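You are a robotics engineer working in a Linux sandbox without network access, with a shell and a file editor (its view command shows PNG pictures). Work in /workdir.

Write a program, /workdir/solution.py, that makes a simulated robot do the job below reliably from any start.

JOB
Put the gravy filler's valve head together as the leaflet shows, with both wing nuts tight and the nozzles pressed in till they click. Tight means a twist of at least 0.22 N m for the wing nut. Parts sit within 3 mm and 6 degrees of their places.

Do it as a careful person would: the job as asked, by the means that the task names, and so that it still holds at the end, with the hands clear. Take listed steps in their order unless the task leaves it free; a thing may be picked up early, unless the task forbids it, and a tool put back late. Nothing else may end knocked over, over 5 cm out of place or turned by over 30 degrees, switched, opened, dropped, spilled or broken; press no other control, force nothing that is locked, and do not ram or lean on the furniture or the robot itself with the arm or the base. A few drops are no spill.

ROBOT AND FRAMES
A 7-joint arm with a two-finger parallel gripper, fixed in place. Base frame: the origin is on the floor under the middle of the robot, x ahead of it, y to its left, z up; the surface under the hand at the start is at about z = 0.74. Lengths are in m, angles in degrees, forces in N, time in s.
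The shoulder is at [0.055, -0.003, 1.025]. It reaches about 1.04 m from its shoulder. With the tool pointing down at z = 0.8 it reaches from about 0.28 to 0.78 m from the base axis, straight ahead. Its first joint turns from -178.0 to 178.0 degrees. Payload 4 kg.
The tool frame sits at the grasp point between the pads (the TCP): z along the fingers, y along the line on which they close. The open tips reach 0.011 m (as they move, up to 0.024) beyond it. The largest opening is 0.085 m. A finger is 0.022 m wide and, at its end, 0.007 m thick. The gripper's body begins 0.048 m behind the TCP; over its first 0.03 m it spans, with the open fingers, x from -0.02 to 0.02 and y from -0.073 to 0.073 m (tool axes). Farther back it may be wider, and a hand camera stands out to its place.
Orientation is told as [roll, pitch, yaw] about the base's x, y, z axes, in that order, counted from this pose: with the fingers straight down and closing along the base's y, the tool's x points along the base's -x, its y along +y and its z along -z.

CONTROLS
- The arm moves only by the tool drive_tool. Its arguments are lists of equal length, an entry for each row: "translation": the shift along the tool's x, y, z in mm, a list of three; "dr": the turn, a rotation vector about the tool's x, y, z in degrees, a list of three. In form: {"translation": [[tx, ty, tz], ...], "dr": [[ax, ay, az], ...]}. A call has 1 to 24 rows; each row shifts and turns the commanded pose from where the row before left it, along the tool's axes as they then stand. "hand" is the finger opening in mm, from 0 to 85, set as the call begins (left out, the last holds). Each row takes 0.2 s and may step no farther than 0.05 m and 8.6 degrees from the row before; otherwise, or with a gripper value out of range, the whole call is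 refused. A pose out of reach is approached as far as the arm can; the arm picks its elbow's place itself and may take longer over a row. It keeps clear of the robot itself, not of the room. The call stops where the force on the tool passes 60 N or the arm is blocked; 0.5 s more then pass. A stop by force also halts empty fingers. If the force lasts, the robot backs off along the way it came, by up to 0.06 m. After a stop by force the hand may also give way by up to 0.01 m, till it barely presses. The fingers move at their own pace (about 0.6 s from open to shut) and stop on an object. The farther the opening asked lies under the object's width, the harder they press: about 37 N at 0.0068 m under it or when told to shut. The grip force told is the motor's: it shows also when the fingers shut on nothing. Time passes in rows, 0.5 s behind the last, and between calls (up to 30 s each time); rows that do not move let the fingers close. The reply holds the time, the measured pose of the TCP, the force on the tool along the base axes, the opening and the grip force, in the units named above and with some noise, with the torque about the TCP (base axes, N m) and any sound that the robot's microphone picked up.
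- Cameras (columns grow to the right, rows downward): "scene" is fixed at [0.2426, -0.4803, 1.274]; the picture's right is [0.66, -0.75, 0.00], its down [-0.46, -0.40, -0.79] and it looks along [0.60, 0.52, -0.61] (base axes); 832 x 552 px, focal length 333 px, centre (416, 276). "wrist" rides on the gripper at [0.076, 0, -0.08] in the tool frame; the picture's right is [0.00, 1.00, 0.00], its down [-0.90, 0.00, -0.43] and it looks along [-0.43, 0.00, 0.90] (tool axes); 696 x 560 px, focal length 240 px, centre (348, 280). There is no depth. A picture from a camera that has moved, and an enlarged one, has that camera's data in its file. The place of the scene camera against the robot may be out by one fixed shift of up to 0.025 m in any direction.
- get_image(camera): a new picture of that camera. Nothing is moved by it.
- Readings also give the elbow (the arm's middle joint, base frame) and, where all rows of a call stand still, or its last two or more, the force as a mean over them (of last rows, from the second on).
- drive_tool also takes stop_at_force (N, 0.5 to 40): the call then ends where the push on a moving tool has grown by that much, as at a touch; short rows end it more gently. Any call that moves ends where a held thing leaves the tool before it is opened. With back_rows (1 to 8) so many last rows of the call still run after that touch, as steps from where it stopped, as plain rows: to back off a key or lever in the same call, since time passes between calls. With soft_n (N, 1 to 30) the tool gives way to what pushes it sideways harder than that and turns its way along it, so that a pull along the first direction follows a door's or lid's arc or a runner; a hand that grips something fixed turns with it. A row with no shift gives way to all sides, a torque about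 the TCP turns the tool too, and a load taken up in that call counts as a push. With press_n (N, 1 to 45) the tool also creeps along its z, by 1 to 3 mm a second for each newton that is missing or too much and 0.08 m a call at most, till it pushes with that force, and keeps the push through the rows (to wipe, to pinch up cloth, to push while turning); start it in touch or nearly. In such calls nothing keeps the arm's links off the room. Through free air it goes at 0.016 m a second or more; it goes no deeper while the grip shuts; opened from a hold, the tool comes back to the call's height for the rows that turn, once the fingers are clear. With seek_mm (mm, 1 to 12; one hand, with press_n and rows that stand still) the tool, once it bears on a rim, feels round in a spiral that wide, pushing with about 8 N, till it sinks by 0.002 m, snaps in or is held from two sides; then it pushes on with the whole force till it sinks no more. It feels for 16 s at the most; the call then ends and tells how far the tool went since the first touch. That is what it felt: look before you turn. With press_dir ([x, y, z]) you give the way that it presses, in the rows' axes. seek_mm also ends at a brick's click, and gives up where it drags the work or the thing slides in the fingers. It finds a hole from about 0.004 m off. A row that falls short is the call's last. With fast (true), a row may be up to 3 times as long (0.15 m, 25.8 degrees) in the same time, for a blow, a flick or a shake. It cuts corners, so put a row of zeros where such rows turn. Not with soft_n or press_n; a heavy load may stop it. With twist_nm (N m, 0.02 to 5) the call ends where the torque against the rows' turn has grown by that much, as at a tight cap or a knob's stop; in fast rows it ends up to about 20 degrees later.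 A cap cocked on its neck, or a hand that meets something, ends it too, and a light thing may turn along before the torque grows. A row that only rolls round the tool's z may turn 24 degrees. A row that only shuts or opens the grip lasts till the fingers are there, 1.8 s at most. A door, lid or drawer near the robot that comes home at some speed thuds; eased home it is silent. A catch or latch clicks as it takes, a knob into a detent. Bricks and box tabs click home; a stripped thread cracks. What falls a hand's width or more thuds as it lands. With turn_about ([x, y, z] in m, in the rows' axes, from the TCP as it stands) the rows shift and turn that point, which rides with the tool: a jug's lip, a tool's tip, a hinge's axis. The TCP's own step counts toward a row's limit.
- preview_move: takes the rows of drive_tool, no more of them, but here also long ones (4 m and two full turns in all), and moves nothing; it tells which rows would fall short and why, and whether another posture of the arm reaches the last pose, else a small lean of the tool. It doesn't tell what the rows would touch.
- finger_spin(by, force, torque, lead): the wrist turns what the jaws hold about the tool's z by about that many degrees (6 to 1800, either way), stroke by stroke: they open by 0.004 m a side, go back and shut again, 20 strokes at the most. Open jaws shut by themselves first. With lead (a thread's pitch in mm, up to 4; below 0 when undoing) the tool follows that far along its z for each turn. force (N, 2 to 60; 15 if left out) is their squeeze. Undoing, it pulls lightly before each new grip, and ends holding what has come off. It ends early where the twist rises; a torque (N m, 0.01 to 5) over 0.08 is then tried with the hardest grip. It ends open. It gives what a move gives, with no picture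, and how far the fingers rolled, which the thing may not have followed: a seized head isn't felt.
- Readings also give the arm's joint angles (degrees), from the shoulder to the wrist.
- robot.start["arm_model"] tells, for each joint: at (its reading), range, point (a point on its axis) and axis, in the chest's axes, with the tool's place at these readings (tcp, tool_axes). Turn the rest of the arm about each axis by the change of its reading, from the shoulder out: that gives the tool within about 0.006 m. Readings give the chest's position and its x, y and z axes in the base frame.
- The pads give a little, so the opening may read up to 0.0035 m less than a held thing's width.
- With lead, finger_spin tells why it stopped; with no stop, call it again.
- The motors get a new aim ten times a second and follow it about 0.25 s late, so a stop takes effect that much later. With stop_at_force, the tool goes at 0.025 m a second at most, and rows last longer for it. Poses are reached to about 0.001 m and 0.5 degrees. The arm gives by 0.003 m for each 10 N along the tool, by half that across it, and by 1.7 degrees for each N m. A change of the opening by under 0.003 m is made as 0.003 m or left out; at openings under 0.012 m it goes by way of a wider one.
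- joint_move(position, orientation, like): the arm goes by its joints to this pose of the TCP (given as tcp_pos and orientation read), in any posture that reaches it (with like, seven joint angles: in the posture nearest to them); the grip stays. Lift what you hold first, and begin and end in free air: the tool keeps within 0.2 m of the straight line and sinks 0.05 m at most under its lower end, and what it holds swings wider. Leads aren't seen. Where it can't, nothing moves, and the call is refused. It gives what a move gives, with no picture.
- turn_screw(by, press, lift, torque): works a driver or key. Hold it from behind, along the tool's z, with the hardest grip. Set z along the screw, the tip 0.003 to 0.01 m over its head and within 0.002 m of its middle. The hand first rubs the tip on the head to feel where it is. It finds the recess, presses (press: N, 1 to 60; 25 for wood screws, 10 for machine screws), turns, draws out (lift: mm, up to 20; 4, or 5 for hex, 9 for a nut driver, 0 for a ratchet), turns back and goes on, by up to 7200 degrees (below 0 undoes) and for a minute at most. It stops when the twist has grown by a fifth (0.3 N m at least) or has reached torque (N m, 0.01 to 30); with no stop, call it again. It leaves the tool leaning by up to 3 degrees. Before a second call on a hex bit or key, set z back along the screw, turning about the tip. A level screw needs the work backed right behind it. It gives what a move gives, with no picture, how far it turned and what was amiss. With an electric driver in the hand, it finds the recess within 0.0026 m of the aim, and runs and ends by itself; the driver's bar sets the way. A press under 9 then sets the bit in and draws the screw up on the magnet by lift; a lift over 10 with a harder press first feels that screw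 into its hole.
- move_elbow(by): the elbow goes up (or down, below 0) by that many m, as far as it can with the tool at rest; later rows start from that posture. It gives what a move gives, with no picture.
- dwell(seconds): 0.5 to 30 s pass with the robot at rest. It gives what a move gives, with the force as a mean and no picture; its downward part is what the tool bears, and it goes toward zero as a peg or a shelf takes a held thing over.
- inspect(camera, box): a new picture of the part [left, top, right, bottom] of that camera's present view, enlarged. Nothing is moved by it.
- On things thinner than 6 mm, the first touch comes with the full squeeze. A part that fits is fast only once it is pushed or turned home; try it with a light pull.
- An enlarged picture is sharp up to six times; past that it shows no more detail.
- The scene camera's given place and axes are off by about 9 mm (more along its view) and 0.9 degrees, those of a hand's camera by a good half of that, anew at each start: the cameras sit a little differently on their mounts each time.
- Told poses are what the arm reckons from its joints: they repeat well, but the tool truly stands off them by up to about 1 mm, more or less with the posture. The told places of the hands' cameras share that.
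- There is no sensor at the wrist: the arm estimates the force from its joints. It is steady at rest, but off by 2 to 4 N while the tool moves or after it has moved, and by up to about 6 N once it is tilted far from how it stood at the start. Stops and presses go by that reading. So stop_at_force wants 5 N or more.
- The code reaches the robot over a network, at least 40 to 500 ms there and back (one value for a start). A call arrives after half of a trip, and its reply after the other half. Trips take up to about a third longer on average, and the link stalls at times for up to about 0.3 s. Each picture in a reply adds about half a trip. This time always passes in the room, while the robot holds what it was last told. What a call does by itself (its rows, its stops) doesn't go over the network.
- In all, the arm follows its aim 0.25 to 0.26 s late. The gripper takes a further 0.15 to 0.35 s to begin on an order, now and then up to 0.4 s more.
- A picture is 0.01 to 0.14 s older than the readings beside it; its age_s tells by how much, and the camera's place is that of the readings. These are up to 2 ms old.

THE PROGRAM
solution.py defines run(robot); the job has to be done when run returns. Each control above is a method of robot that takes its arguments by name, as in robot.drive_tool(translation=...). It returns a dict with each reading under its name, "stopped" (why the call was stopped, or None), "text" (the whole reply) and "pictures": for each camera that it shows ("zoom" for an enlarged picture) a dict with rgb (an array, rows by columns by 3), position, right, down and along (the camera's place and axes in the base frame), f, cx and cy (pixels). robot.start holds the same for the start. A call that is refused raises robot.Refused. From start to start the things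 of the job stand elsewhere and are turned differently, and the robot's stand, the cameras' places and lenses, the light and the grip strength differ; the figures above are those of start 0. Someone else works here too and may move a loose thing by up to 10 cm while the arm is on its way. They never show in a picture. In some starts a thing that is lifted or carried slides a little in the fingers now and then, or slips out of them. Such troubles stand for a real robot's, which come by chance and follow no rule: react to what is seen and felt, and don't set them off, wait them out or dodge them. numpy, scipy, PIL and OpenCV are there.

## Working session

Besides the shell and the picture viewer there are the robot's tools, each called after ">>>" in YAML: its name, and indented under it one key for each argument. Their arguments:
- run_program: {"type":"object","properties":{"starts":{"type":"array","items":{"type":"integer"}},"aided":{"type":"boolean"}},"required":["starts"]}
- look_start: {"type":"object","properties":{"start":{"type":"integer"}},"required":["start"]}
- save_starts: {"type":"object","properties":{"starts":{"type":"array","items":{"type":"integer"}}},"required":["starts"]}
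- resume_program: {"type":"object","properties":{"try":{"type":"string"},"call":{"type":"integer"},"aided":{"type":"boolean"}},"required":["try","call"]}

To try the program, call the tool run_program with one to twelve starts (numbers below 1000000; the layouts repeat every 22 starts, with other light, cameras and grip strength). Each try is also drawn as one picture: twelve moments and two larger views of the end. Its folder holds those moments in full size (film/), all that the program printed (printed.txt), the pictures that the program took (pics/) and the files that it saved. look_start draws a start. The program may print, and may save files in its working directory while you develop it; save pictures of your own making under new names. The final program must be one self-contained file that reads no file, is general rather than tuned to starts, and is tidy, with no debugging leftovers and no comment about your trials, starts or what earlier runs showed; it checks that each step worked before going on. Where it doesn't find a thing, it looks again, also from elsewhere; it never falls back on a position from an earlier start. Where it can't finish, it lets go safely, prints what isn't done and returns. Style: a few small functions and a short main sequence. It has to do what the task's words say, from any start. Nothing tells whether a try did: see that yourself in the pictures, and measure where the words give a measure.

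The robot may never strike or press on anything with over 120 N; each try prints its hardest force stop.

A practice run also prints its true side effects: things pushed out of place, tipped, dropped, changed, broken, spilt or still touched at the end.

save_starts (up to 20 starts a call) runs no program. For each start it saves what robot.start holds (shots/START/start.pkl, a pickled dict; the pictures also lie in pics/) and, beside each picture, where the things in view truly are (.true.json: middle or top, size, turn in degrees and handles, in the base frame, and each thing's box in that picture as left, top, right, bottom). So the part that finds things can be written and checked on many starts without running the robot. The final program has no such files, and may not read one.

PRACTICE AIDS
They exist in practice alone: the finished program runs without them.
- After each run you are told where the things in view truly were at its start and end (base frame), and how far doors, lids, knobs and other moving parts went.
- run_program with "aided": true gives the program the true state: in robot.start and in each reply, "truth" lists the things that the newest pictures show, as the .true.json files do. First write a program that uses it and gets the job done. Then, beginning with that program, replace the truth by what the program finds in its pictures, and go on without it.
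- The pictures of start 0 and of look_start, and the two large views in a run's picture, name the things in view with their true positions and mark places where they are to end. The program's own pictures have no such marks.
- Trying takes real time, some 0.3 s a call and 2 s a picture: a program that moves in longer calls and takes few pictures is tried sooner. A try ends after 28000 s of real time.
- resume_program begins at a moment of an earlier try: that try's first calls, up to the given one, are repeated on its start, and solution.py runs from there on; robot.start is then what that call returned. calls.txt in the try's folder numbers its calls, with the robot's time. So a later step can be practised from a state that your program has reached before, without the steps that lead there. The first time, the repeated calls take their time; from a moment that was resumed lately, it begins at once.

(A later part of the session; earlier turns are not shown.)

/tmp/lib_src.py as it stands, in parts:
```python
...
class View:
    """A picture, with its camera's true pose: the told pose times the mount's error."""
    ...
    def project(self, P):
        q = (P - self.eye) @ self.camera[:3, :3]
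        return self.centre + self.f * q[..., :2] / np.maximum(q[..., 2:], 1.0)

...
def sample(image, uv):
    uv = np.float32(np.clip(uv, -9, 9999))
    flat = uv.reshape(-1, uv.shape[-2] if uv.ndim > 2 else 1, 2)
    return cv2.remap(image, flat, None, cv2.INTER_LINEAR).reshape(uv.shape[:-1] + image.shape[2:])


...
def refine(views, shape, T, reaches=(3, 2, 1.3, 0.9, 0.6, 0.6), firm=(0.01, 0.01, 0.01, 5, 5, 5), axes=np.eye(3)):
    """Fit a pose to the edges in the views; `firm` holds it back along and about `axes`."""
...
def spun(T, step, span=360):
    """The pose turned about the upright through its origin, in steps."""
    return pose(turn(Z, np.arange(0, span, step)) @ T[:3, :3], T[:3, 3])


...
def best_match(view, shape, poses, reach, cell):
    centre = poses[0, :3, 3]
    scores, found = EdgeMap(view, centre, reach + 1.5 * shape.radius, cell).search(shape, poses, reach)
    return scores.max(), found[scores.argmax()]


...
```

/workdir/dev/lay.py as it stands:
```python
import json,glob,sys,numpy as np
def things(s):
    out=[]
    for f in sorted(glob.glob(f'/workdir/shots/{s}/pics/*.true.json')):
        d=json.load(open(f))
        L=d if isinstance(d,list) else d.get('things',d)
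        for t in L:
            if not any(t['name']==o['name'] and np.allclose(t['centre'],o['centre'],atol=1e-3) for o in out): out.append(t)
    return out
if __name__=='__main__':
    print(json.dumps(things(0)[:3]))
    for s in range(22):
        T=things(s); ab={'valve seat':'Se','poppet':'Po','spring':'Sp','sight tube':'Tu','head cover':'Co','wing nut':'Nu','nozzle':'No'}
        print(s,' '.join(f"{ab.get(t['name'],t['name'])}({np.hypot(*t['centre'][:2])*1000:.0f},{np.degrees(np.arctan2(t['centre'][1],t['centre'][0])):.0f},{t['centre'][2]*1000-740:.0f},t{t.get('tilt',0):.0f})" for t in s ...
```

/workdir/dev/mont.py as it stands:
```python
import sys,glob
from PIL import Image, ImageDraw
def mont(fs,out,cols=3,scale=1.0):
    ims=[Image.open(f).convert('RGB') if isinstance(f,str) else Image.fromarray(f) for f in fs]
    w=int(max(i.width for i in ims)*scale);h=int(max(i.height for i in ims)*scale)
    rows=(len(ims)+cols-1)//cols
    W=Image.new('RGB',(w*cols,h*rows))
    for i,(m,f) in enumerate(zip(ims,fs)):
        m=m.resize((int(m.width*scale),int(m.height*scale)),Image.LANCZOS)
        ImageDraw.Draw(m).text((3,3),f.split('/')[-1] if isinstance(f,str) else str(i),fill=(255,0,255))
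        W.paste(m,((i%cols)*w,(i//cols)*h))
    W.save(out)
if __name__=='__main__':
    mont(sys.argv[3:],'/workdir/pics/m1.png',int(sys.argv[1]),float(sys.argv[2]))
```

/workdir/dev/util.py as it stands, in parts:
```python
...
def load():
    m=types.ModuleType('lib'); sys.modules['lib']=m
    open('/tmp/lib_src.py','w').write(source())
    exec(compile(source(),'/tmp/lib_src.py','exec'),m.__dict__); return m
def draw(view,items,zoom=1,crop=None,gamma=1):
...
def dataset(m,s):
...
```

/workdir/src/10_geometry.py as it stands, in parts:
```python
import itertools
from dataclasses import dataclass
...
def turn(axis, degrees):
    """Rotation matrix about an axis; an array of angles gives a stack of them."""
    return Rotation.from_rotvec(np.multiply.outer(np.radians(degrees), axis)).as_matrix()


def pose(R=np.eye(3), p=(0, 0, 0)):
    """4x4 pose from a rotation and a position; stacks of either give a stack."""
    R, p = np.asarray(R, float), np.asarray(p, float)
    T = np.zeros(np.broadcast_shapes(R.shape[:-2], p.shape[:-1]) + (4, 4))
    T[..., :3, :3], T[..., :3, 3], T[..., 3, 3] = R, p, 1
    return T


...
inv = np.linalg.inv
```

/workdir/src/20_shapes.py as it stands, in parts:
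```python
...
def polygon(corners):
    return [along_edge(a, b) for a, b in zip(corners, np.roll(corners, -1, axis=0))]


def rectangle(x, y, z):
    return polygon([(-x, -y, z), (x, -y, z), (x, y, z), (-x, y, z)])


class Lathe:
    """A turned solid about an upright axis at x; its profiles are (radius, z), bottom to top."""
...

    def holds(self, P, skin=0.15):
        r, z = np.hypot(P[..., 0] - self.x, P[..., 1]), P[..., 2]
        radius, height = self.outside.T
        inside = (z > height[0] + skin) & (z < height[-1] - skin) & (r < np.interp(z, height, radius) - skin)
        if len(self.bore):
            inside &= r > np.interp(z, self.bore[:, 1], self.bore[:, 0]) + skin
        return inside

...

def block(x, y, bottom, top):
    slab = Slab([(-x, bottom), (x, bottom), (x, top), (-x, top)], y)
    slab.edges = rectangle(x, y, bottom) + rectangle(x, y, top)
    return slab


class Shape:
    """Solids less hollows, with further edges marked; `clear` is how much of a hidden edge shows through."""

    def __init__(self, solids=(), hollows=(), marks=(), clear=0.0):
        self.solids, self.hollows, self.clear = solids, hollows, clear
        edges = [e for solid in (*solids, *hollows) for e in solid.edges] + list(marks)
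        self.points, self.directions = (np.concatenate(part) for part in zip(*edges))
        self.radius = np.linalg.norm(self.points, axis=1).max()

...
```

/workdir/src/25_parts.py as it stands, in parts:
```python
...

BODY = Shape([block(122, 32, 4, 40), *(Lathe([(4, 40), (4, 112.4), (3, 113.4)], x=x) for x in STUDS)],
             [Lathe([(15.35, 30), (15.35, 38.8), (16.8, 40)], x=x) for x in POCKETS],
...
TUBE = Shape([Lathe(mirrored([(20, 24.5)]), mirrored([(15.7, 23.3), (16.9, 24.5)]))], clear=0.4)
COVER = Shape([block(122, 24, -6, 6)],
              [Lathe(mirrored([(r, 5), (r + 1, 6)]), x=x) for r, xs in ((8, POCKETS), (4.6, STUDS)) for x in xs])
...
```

View /workdir/pics/m1.png

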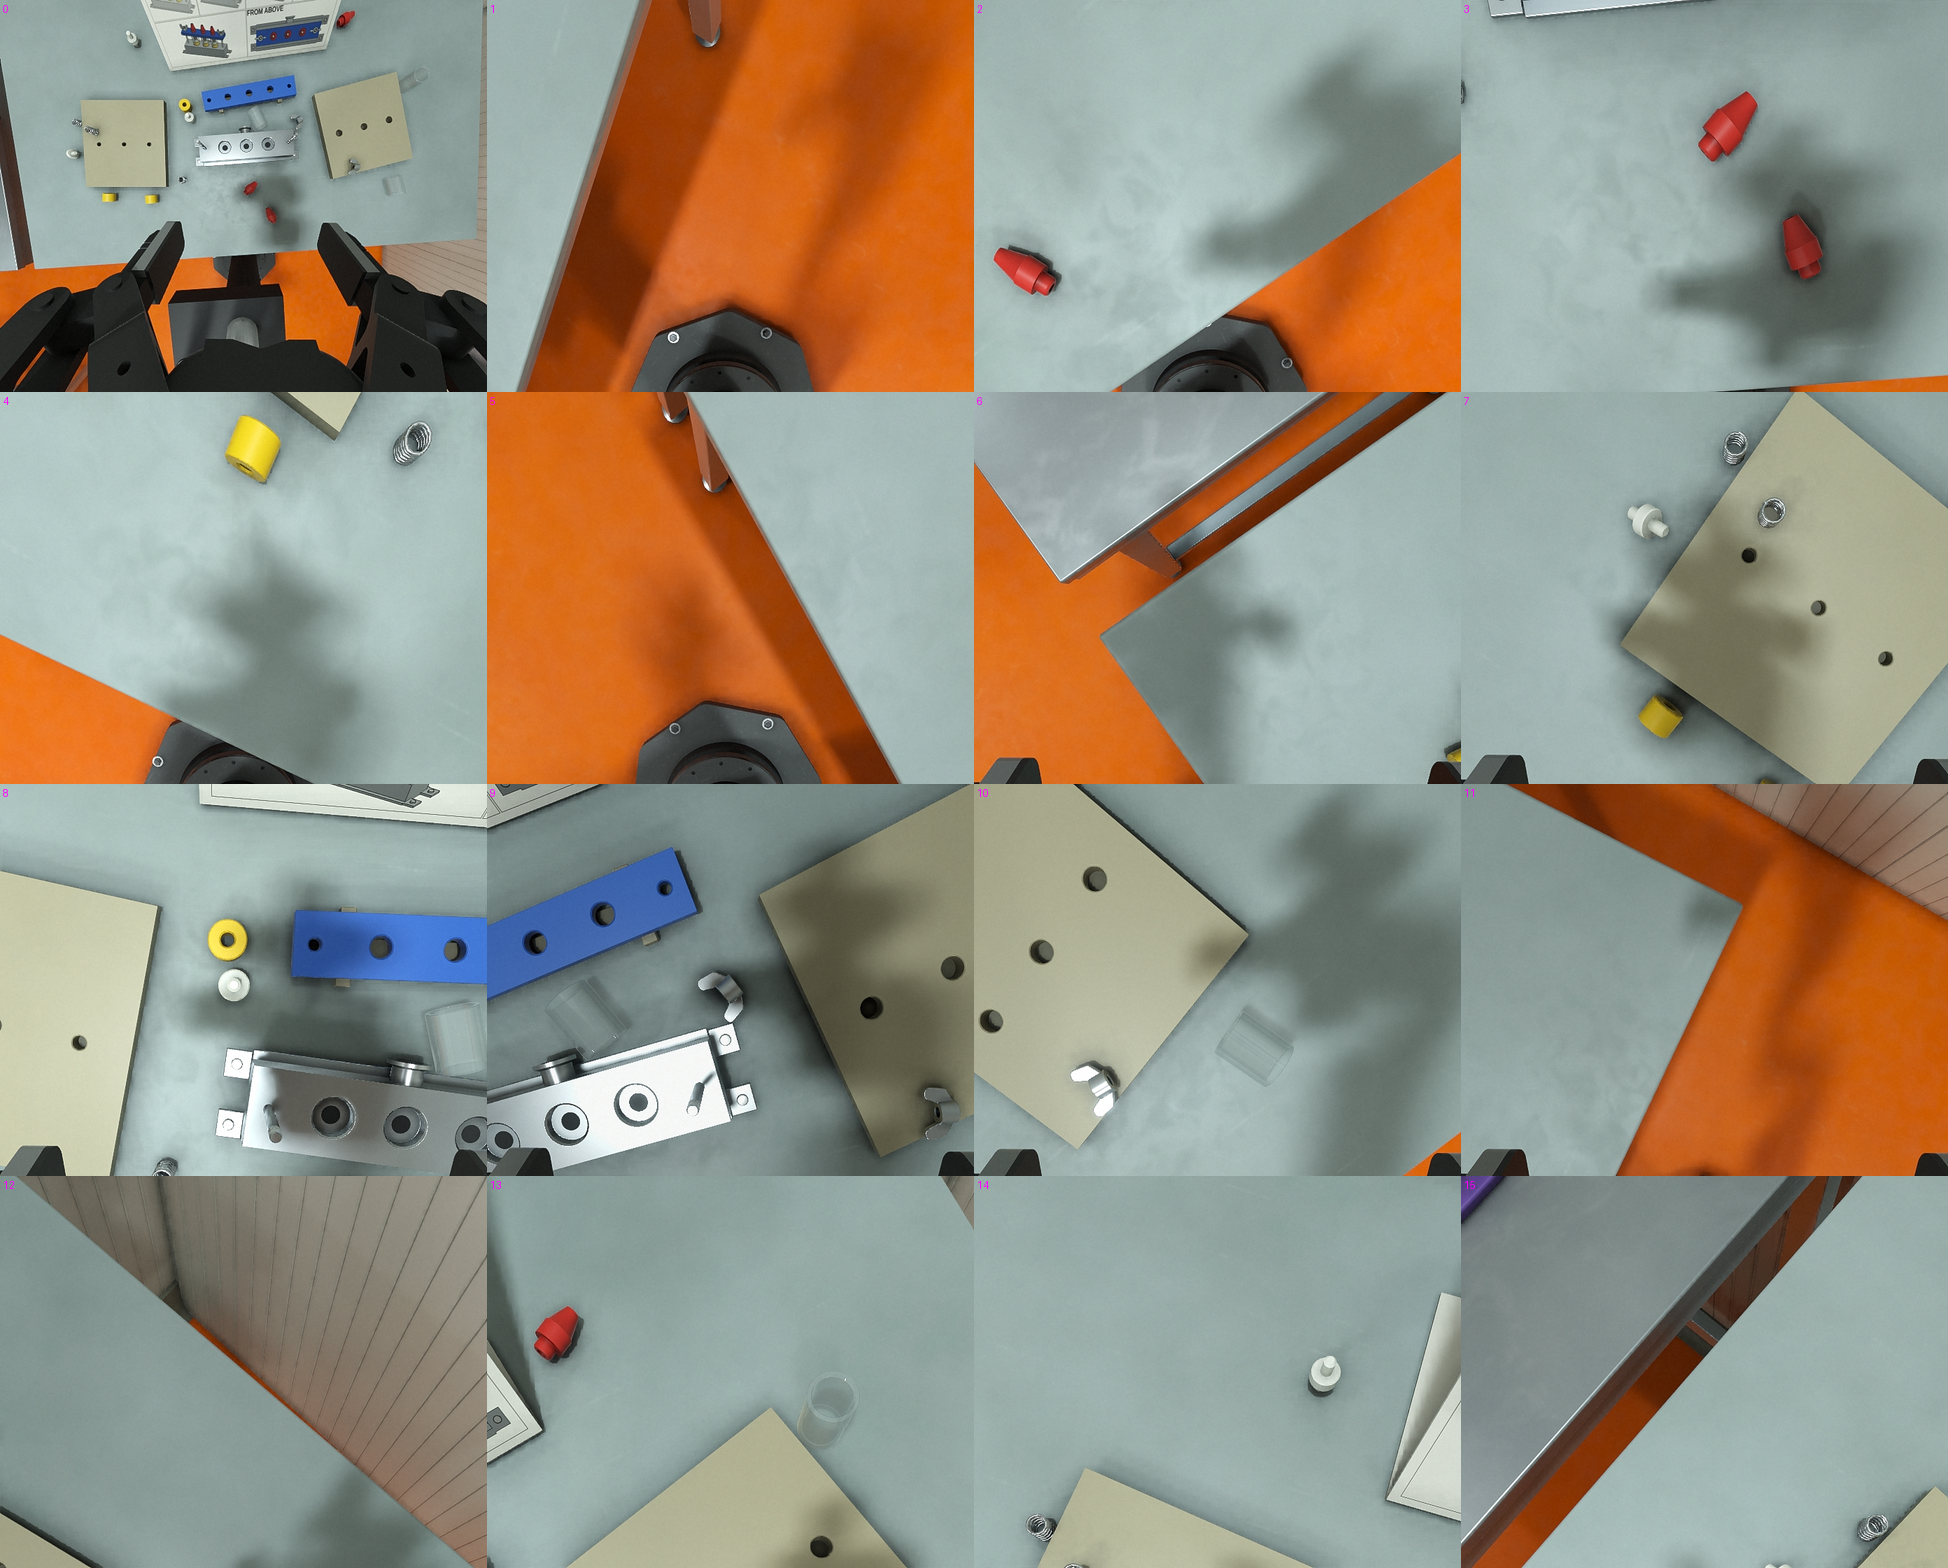

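View /workdir/pics/m2.png

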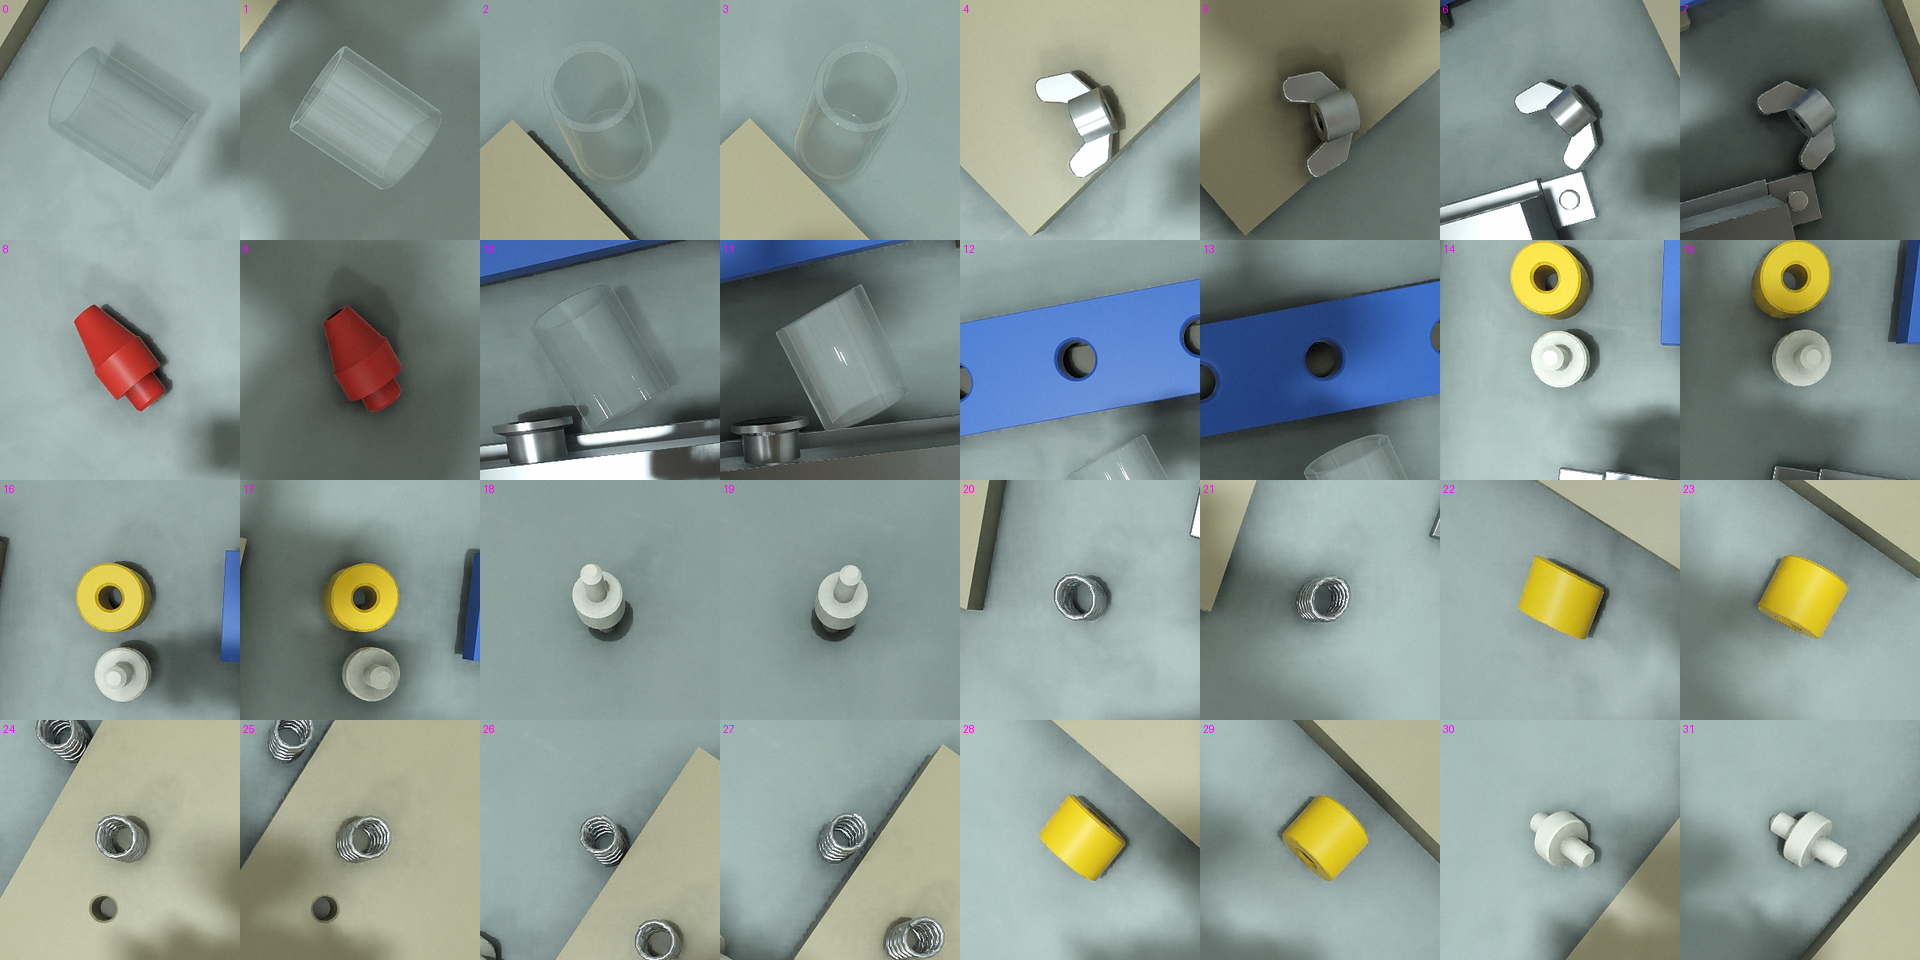

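```bash
cd /workdir && python3 - <<'E'
import sys; sys.path.insert(0,'/workdir/dev')
from lay import things
import numpy as np, collections
C=collections.defaultdict(collections.Counter); XY=[]
for s in range(22):
    for t in things(s):
        C[t['name']][(t.get('tilt',0),round(t['centre'][2]*1000-740))]+=1
        if t['name']=='drying board': print(s,t)
        c=np.array(t['centre'][:2])*1000
        if s==12: c=np.array([-c[1],c[0]])
        XY.append((s,*c))
for k,v in C.items(): print(k,sorted(v.items()))
XY=np.array(XY)
for s in range(22): print(s,XY[XY[:,0]==s,1:].min(0),XY[XY[:,0]==s,1:].max(0),end=' | ')
E
```

```text
valve seat [((0, 11), 33), ((0, 29), 15), ((11, 13), 1), ((43, 17), 1), ((46, 18), 1), ((77, 17), 1), ((90, 15), 11), ((180, 11), 3)]
poppet [((0, 19), 59), ((0, 23), 1), ((62, 12), 1), ((90, 12), 1), ((118, 12), 4)]
spring [((0, 13), 43), ((0, 31), 20), ((90, 9), 3)]
sight tube [((0, 25), 30), ((0, 42), 1), ((0, 43), 17), ((90, 20), 18)]
head cover [((0, 18), 21), ((18, 13), 1)]
wing nut [((0, 12), 4), ((65, 13), 1), ((68, 13), 1), ((70, 13), 1), ((90, 9), 25), ((90, 27), 11)]
nozzle [((90, 12), 22), ((90, 13), 1)]
0 [ 441. -429.] [771. 445.] | 1 [ 354. -337.] [770. 571.] | 2 [ 458. -269.] [804. 561.] | 3 [ 411. -329.] [813. 442.] | 4 [ 426. -420.] [835. 497.] | 5 [ 419. -667.] [803. 294.] | 6 [ 397. -450.] [751. 466.] | 7 [ 413. -404.] [804. 455.] | 8 [ 454. -561.] [827. 396.] | 9 [ 410. -489.] [895. 426.] | 10 [ 376. -448.] [824. 463.] | 11 [ 369. -414.] [792. 487.] | 12 [ 392. -267.] [790. 585.] | 13 [ 383. -400.] [804. 467.] | 14 [ 380. -420.] [770. 497.] | 15 [ 428. -519.] [791. 435.] | 16 [ 423. -397.] [777. 356.] | 17 [ 455. -339.] [795. 572.] | 18 [ 458. -508.] [800. 367.] | 19 [ 416. -348.] [789. 585.] | 20 [ 402. -344.] [795. 452.]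 | 21 [ 473. -395.] [836. 523.] | 
```

```bash
cd /workdir && python3 - <<'E'
import sys; sys.path.insert(0,'/workdir/dev')
from util import *
m=load(); ims=[]
for s in (0,1,2,3,4,5,8,10,11,12,14,21):
    D=dataset(m,s); ims.append(D['view'](D['idx']('over')[0]).rgb[:400])
mont(ims,'pics/m1.png',3,0.95)
E
```

```text
(no output)
```

View /workdir/pics/m1.png

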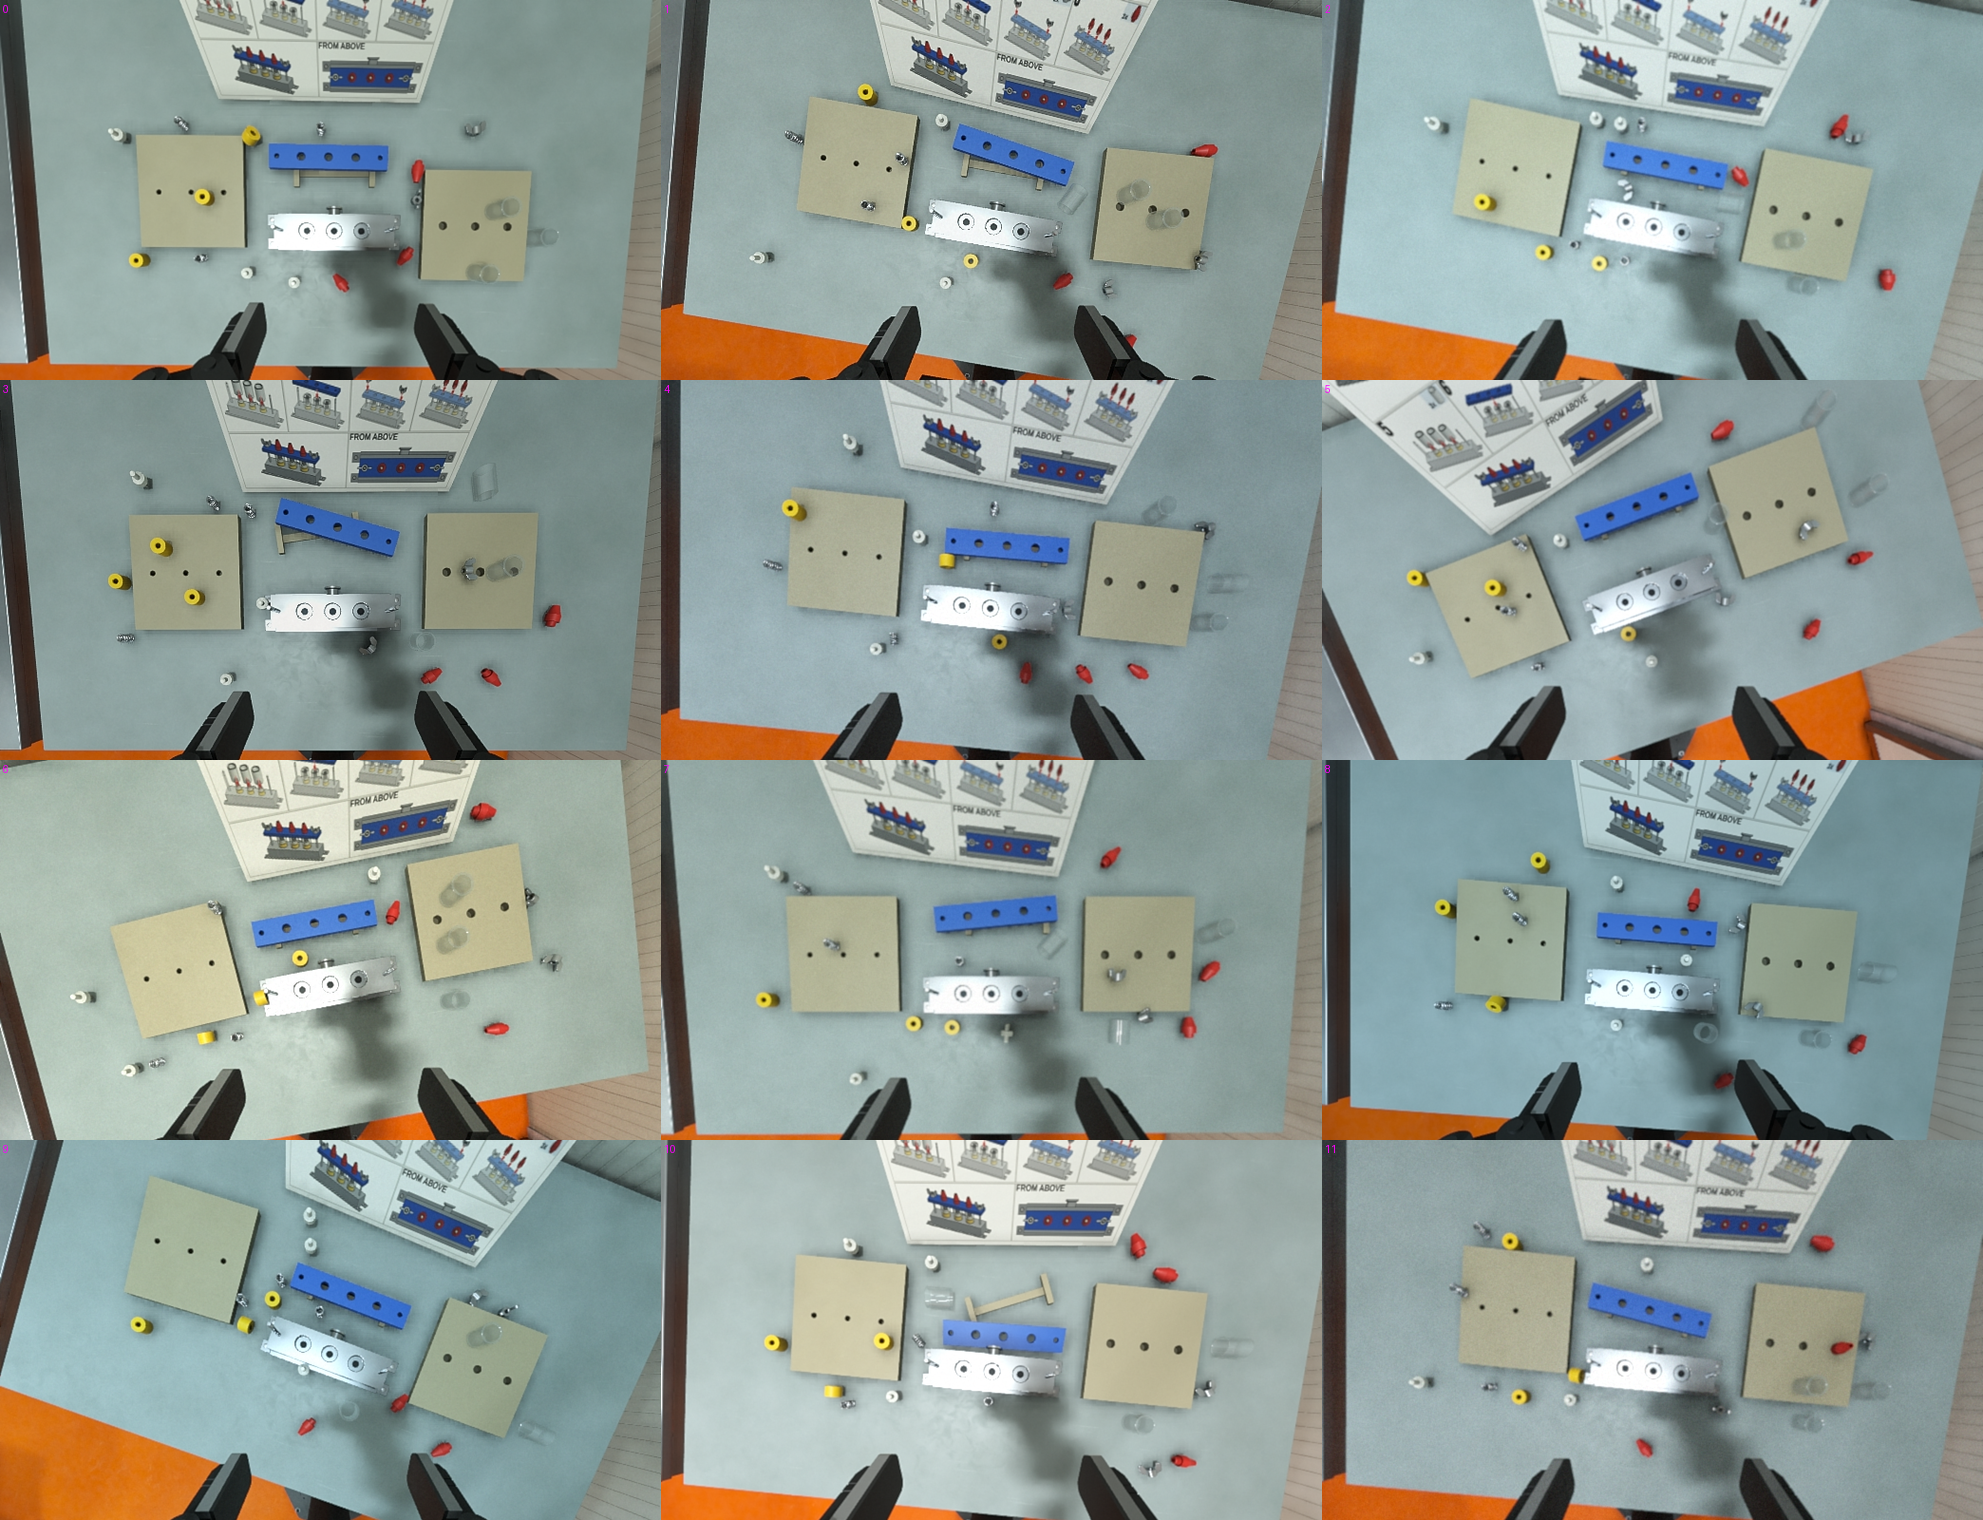

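```bash
cd /workdir && cat > dev/t_top.py <<'E'
import sys; sys.path.insert(0,'/workdir/dev')
from util import *
m=load(); globals().update({k:v for k,v in m.__dict__.items() if not k.startswith('__')})
def top(v,c,half,z,res=3):
    s=np.arange(-half,half,1/res); P=np.array([c[0],c[1],z])-s[:,None,None]*X-s[:,None]*Y
    im=sample(v.rgb,v.project(P)).copy()
    for g in range(-half+half%20,half,20):
        k=int((g+half)*res); cv2.line(im,(k,0),(k,8),(255,0,255)); cv2.line(im,(0,k),(8,k),(255,0,255))
        cv2.putText(im,str(int(c[1]-g)),(k-10,20),0,0.33,(255,0,255)); cv2.putText(im,str(int(c[0]-g)),(10,k+3),0,0.33,(255,0,255))
    return im
def best(D,p):
    V=[D['view'](i) for i in D['idx']('survey')]
    return min(V,key=lambda v:np.linalg.norm(v.project(np.array(p,float))-[348,280]))
if __name__=='__main__':
    D=dataset(m,14); ims=[]
    ims.append(top(best(D,(690,50,752)),(700,50),150,752))
    ims.append(top(best(D,(620,330,758)),(620,340),150,758))
    ims.append(top(best(D,(600,-250,758)),(600,-260),150,758))
    ims.append(top(D['view'](D['idx']('cal')[0]),(550,50),150,744))
    mont(ims,'pics/m1.png',2,1)
E
python3 dev/t_top.py
```

```text
(no output)
```

View /workdir/pics/m1.png

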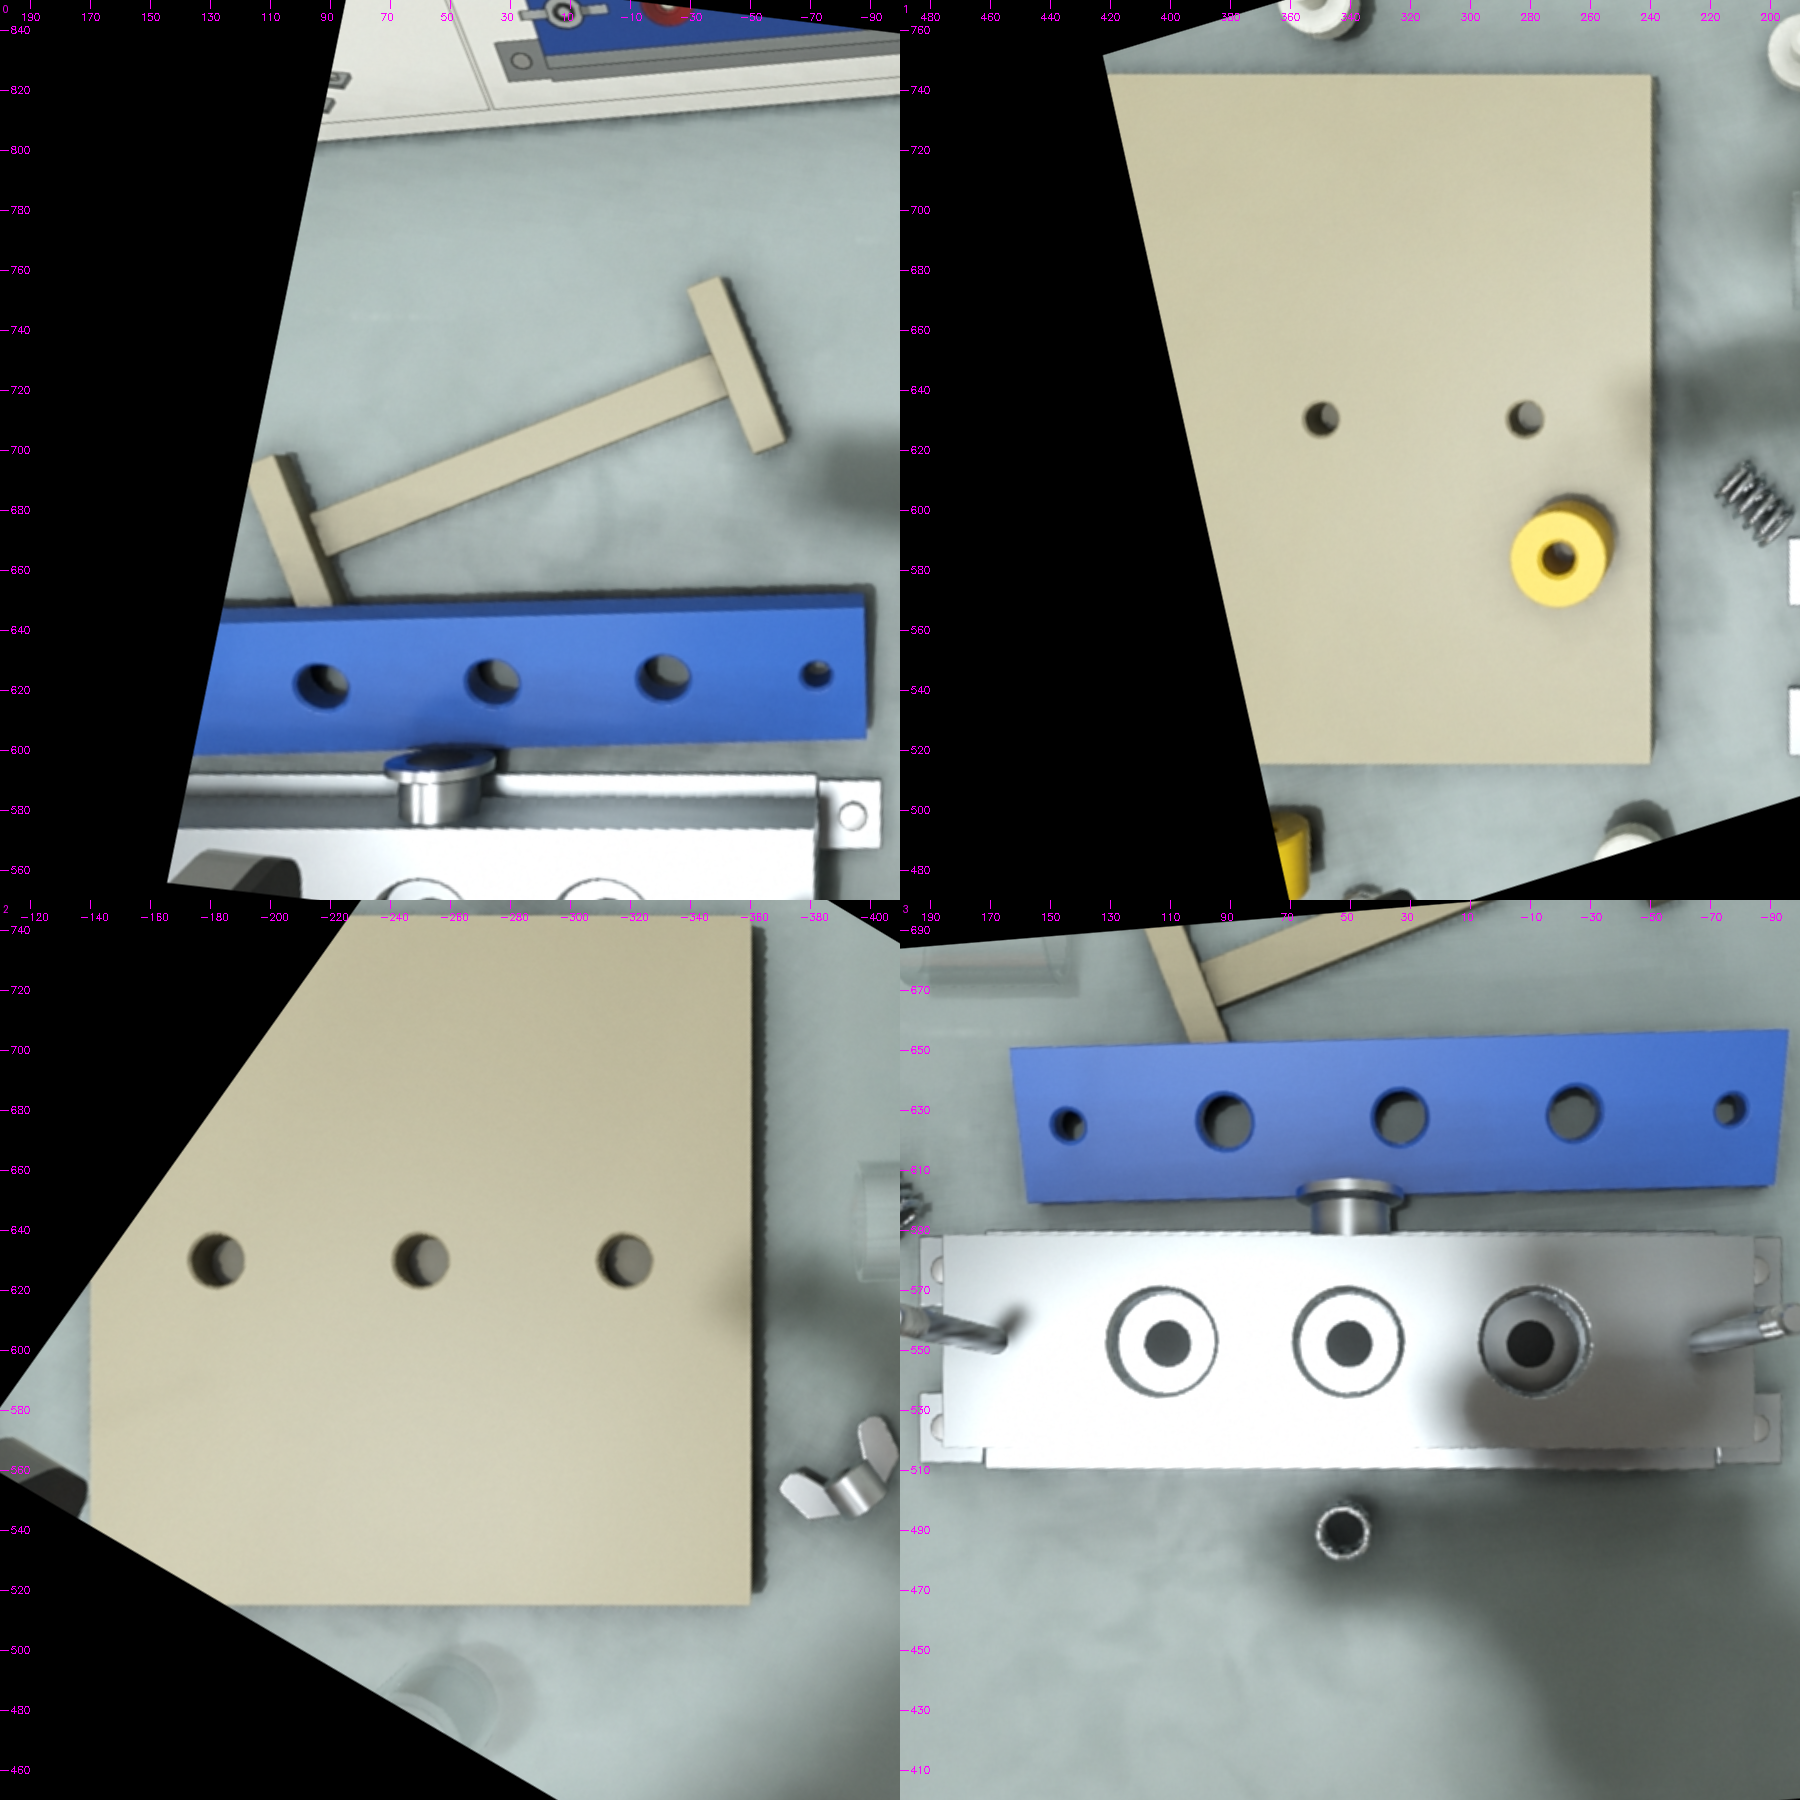

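```bash
cd /workdir && python3 - <<'E'
s=open('src/20_shapes.py').read()
s=s.replace('''def rectangle(x, y, z):
    return polygon([(-x, -y, z), (x, -y, z), (x, y, z), (-x, y, z)])


''','')
a=s.index('def block('); b=s.index('class Shape:')
s=s[:a]+'''class Block:
    """A box, from its ranges along x, y and z."""

    def __init__(self, x, y, z):
        self.low, self.high = np.sort([x, y, z], axis=1).T
        self.edges = [e for h in z for e in polygon([(x[i], y[j], h) for i, j in ((0, 0), (1, 0), (1, 1), (0, 1))])]

    def holds(self, P, skin=0.15):
        return ((P > self.low + skin) & (P < self.high - skin)).all(-1)

    def limbs(self, eyes):
        return ()


def skin_points(solid, spacing):
    """Points all over a solid's surface."""
    corners = np.concatenate([points for points, _ in solid.edges])
    axes = [np.linspace(a, b, 2 + int((b - a) / spacing)) for a, b in zip(corners.min(0), corners.max(0))]
    grid = np.stack(np.meshgrid(*axes), -1)
    inside = solid.holds(grid, -0.3)
    return np.float32(grid[inside & ~ndimage.binary_erosion(inside)])


'''+s[b:]
s=s.replace('''    def holds(self, P, skin=0.15):
        inside = np.zeros(P.shape[:-1], bool)
''','''    @functools.cached_property
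    def cloud(self):
        return np.concatenate([skin_points(solid, 1.0 if self.radius < 50 else 1.6) for solid in self.solids])

    def holds(self, P, skin=0.15):
        inside = np.zeros(P.shape[:-1], bool)
''')
open('src/20_shapes.py','w').write(s)
s=open('src/10_geometry.py').read()
s=s.replace('import itertools','import functools\nimport itertools'); open('src/10_geometry.py','w').write(s)
s=open('src/25_parts.py').read()
s=s.replace('block(122, 32, 4, 40)','Block((-122, 122), (-32, 32), (4, 40))').replace('block(122, 24, -6, 6)','Block((-122, 122), (-24, 24), (-6, 6))')
s+='''
# What else stands on the bench. The body's flange, feet and port only count as obstacles.
MOUNTING = Shape([Block((-122, 122), (-40, 40), (0, 4)), Block((-12, 12), (32, 47), (0, 33)),
                  Block((-17, 17), (47, 50), (0, 38)),
                  *(Block((122 * i, 145 * i), (15 * j, 38 * j), (0, 6)) for i in (-1, 1) for j in (-1, 1))])
BOARDS = [Shape([Block((-110, 110), (-115, 115), (0, 18))], [Lathe([(r, 0), (r, 18)], x=x) for x in (-68, 0, 68)])
          for r in (6, 9)]
REST = Shape([Block((-85, -73), (-30, 30), (0, 12)), Block((73, 85), (-30, 30), (0, 12)),
              Block((-73, 73), (-7.5, 7.5), (0, 4))])
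LEAFLET = Shape([Block((-210, 210), (0, 325), (-3, 0))])
'''
open('src/25_parts.py','w').write(s)
E
cat > dev/t_leaf.py <<'E'
import sys; sys.path.insert(0,'/workdir/dev')
from util import *
m=load(); globals().update({k:v for k,v in m.__dict__.items() if not k.startswith('__')})
ims=[]
for s in (0,5,9,14):
    D=dataset(m,s); body=D['body']
    if body[:3,1]@body[:3,3]<0: body=body@pose(turn(Z,180))
    v=D['view'](D['idx']('over')[0])
    guess=body@pose(turn(X,55),(0,260,3))
    sc,T=best_match(v,LEAFLET,spun(pose(turn(Z,-12)@guess[:3,:3],guess[:3,3]),1.5,25),130,2.5)
    V=[D['view'](i) for i in D['idx']('survey')+D['idx']('over')]
    T2=refine(V,LEAFLET,T,(8,6,4,3,2,1),(0.01,0.01,0.01,5,5,5))
    print(s,sc,(inv(body)@T)[:3,3],(inv(body)@T2)[:3,3],Rotation.from_matrix((inv(body)@T2)[:3,:3]).as_euler('xyz',degrees=True))
    ims.append(draw(v,[(LEAFLET,T),(LEAFLET,T2,(0,255,0)),(MOUNTING,body)],1)[:280])
    w=View(pickle.load(open(f'shots/{s}/start.pkl','rb'))['pictures']['scene'])
    ims.append(draw(w,[(LEAFLET,T),(LEAFLET,T2,(0,255,0))],2,(T[:3,3]+100*Z,330,280)))
    ims+= [draw(x,[(LEAFLET,T),(LEAFLET,T2,(0,255,0))],1)[:280] for x in V[12:13]]
mont(ims,'pics/m1.png',3,0.9)
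E
python3 dev/t_leaf.py
```

```text
0 0.4000290632247925 [-37.51 272.48   3.  ] [-33.46 271.84   5.41] [60.3  0.1 -0.6]
5 0.3213009536266327 [-72.51 272.43   3.  ] [-66.92 271.25   5.75] [60.2   0.03 12.68]
9 0.3396301567554474 [ 17.52 232.51   3.  ] [ 20.74 231.41   4.72] [60.81  0.17  3.56]
14 0.4018990099430084 [ 12.5  260.01   3.  ] [ 13.8  260.04   4.48] [61.01  0.29  4.8 ]
```

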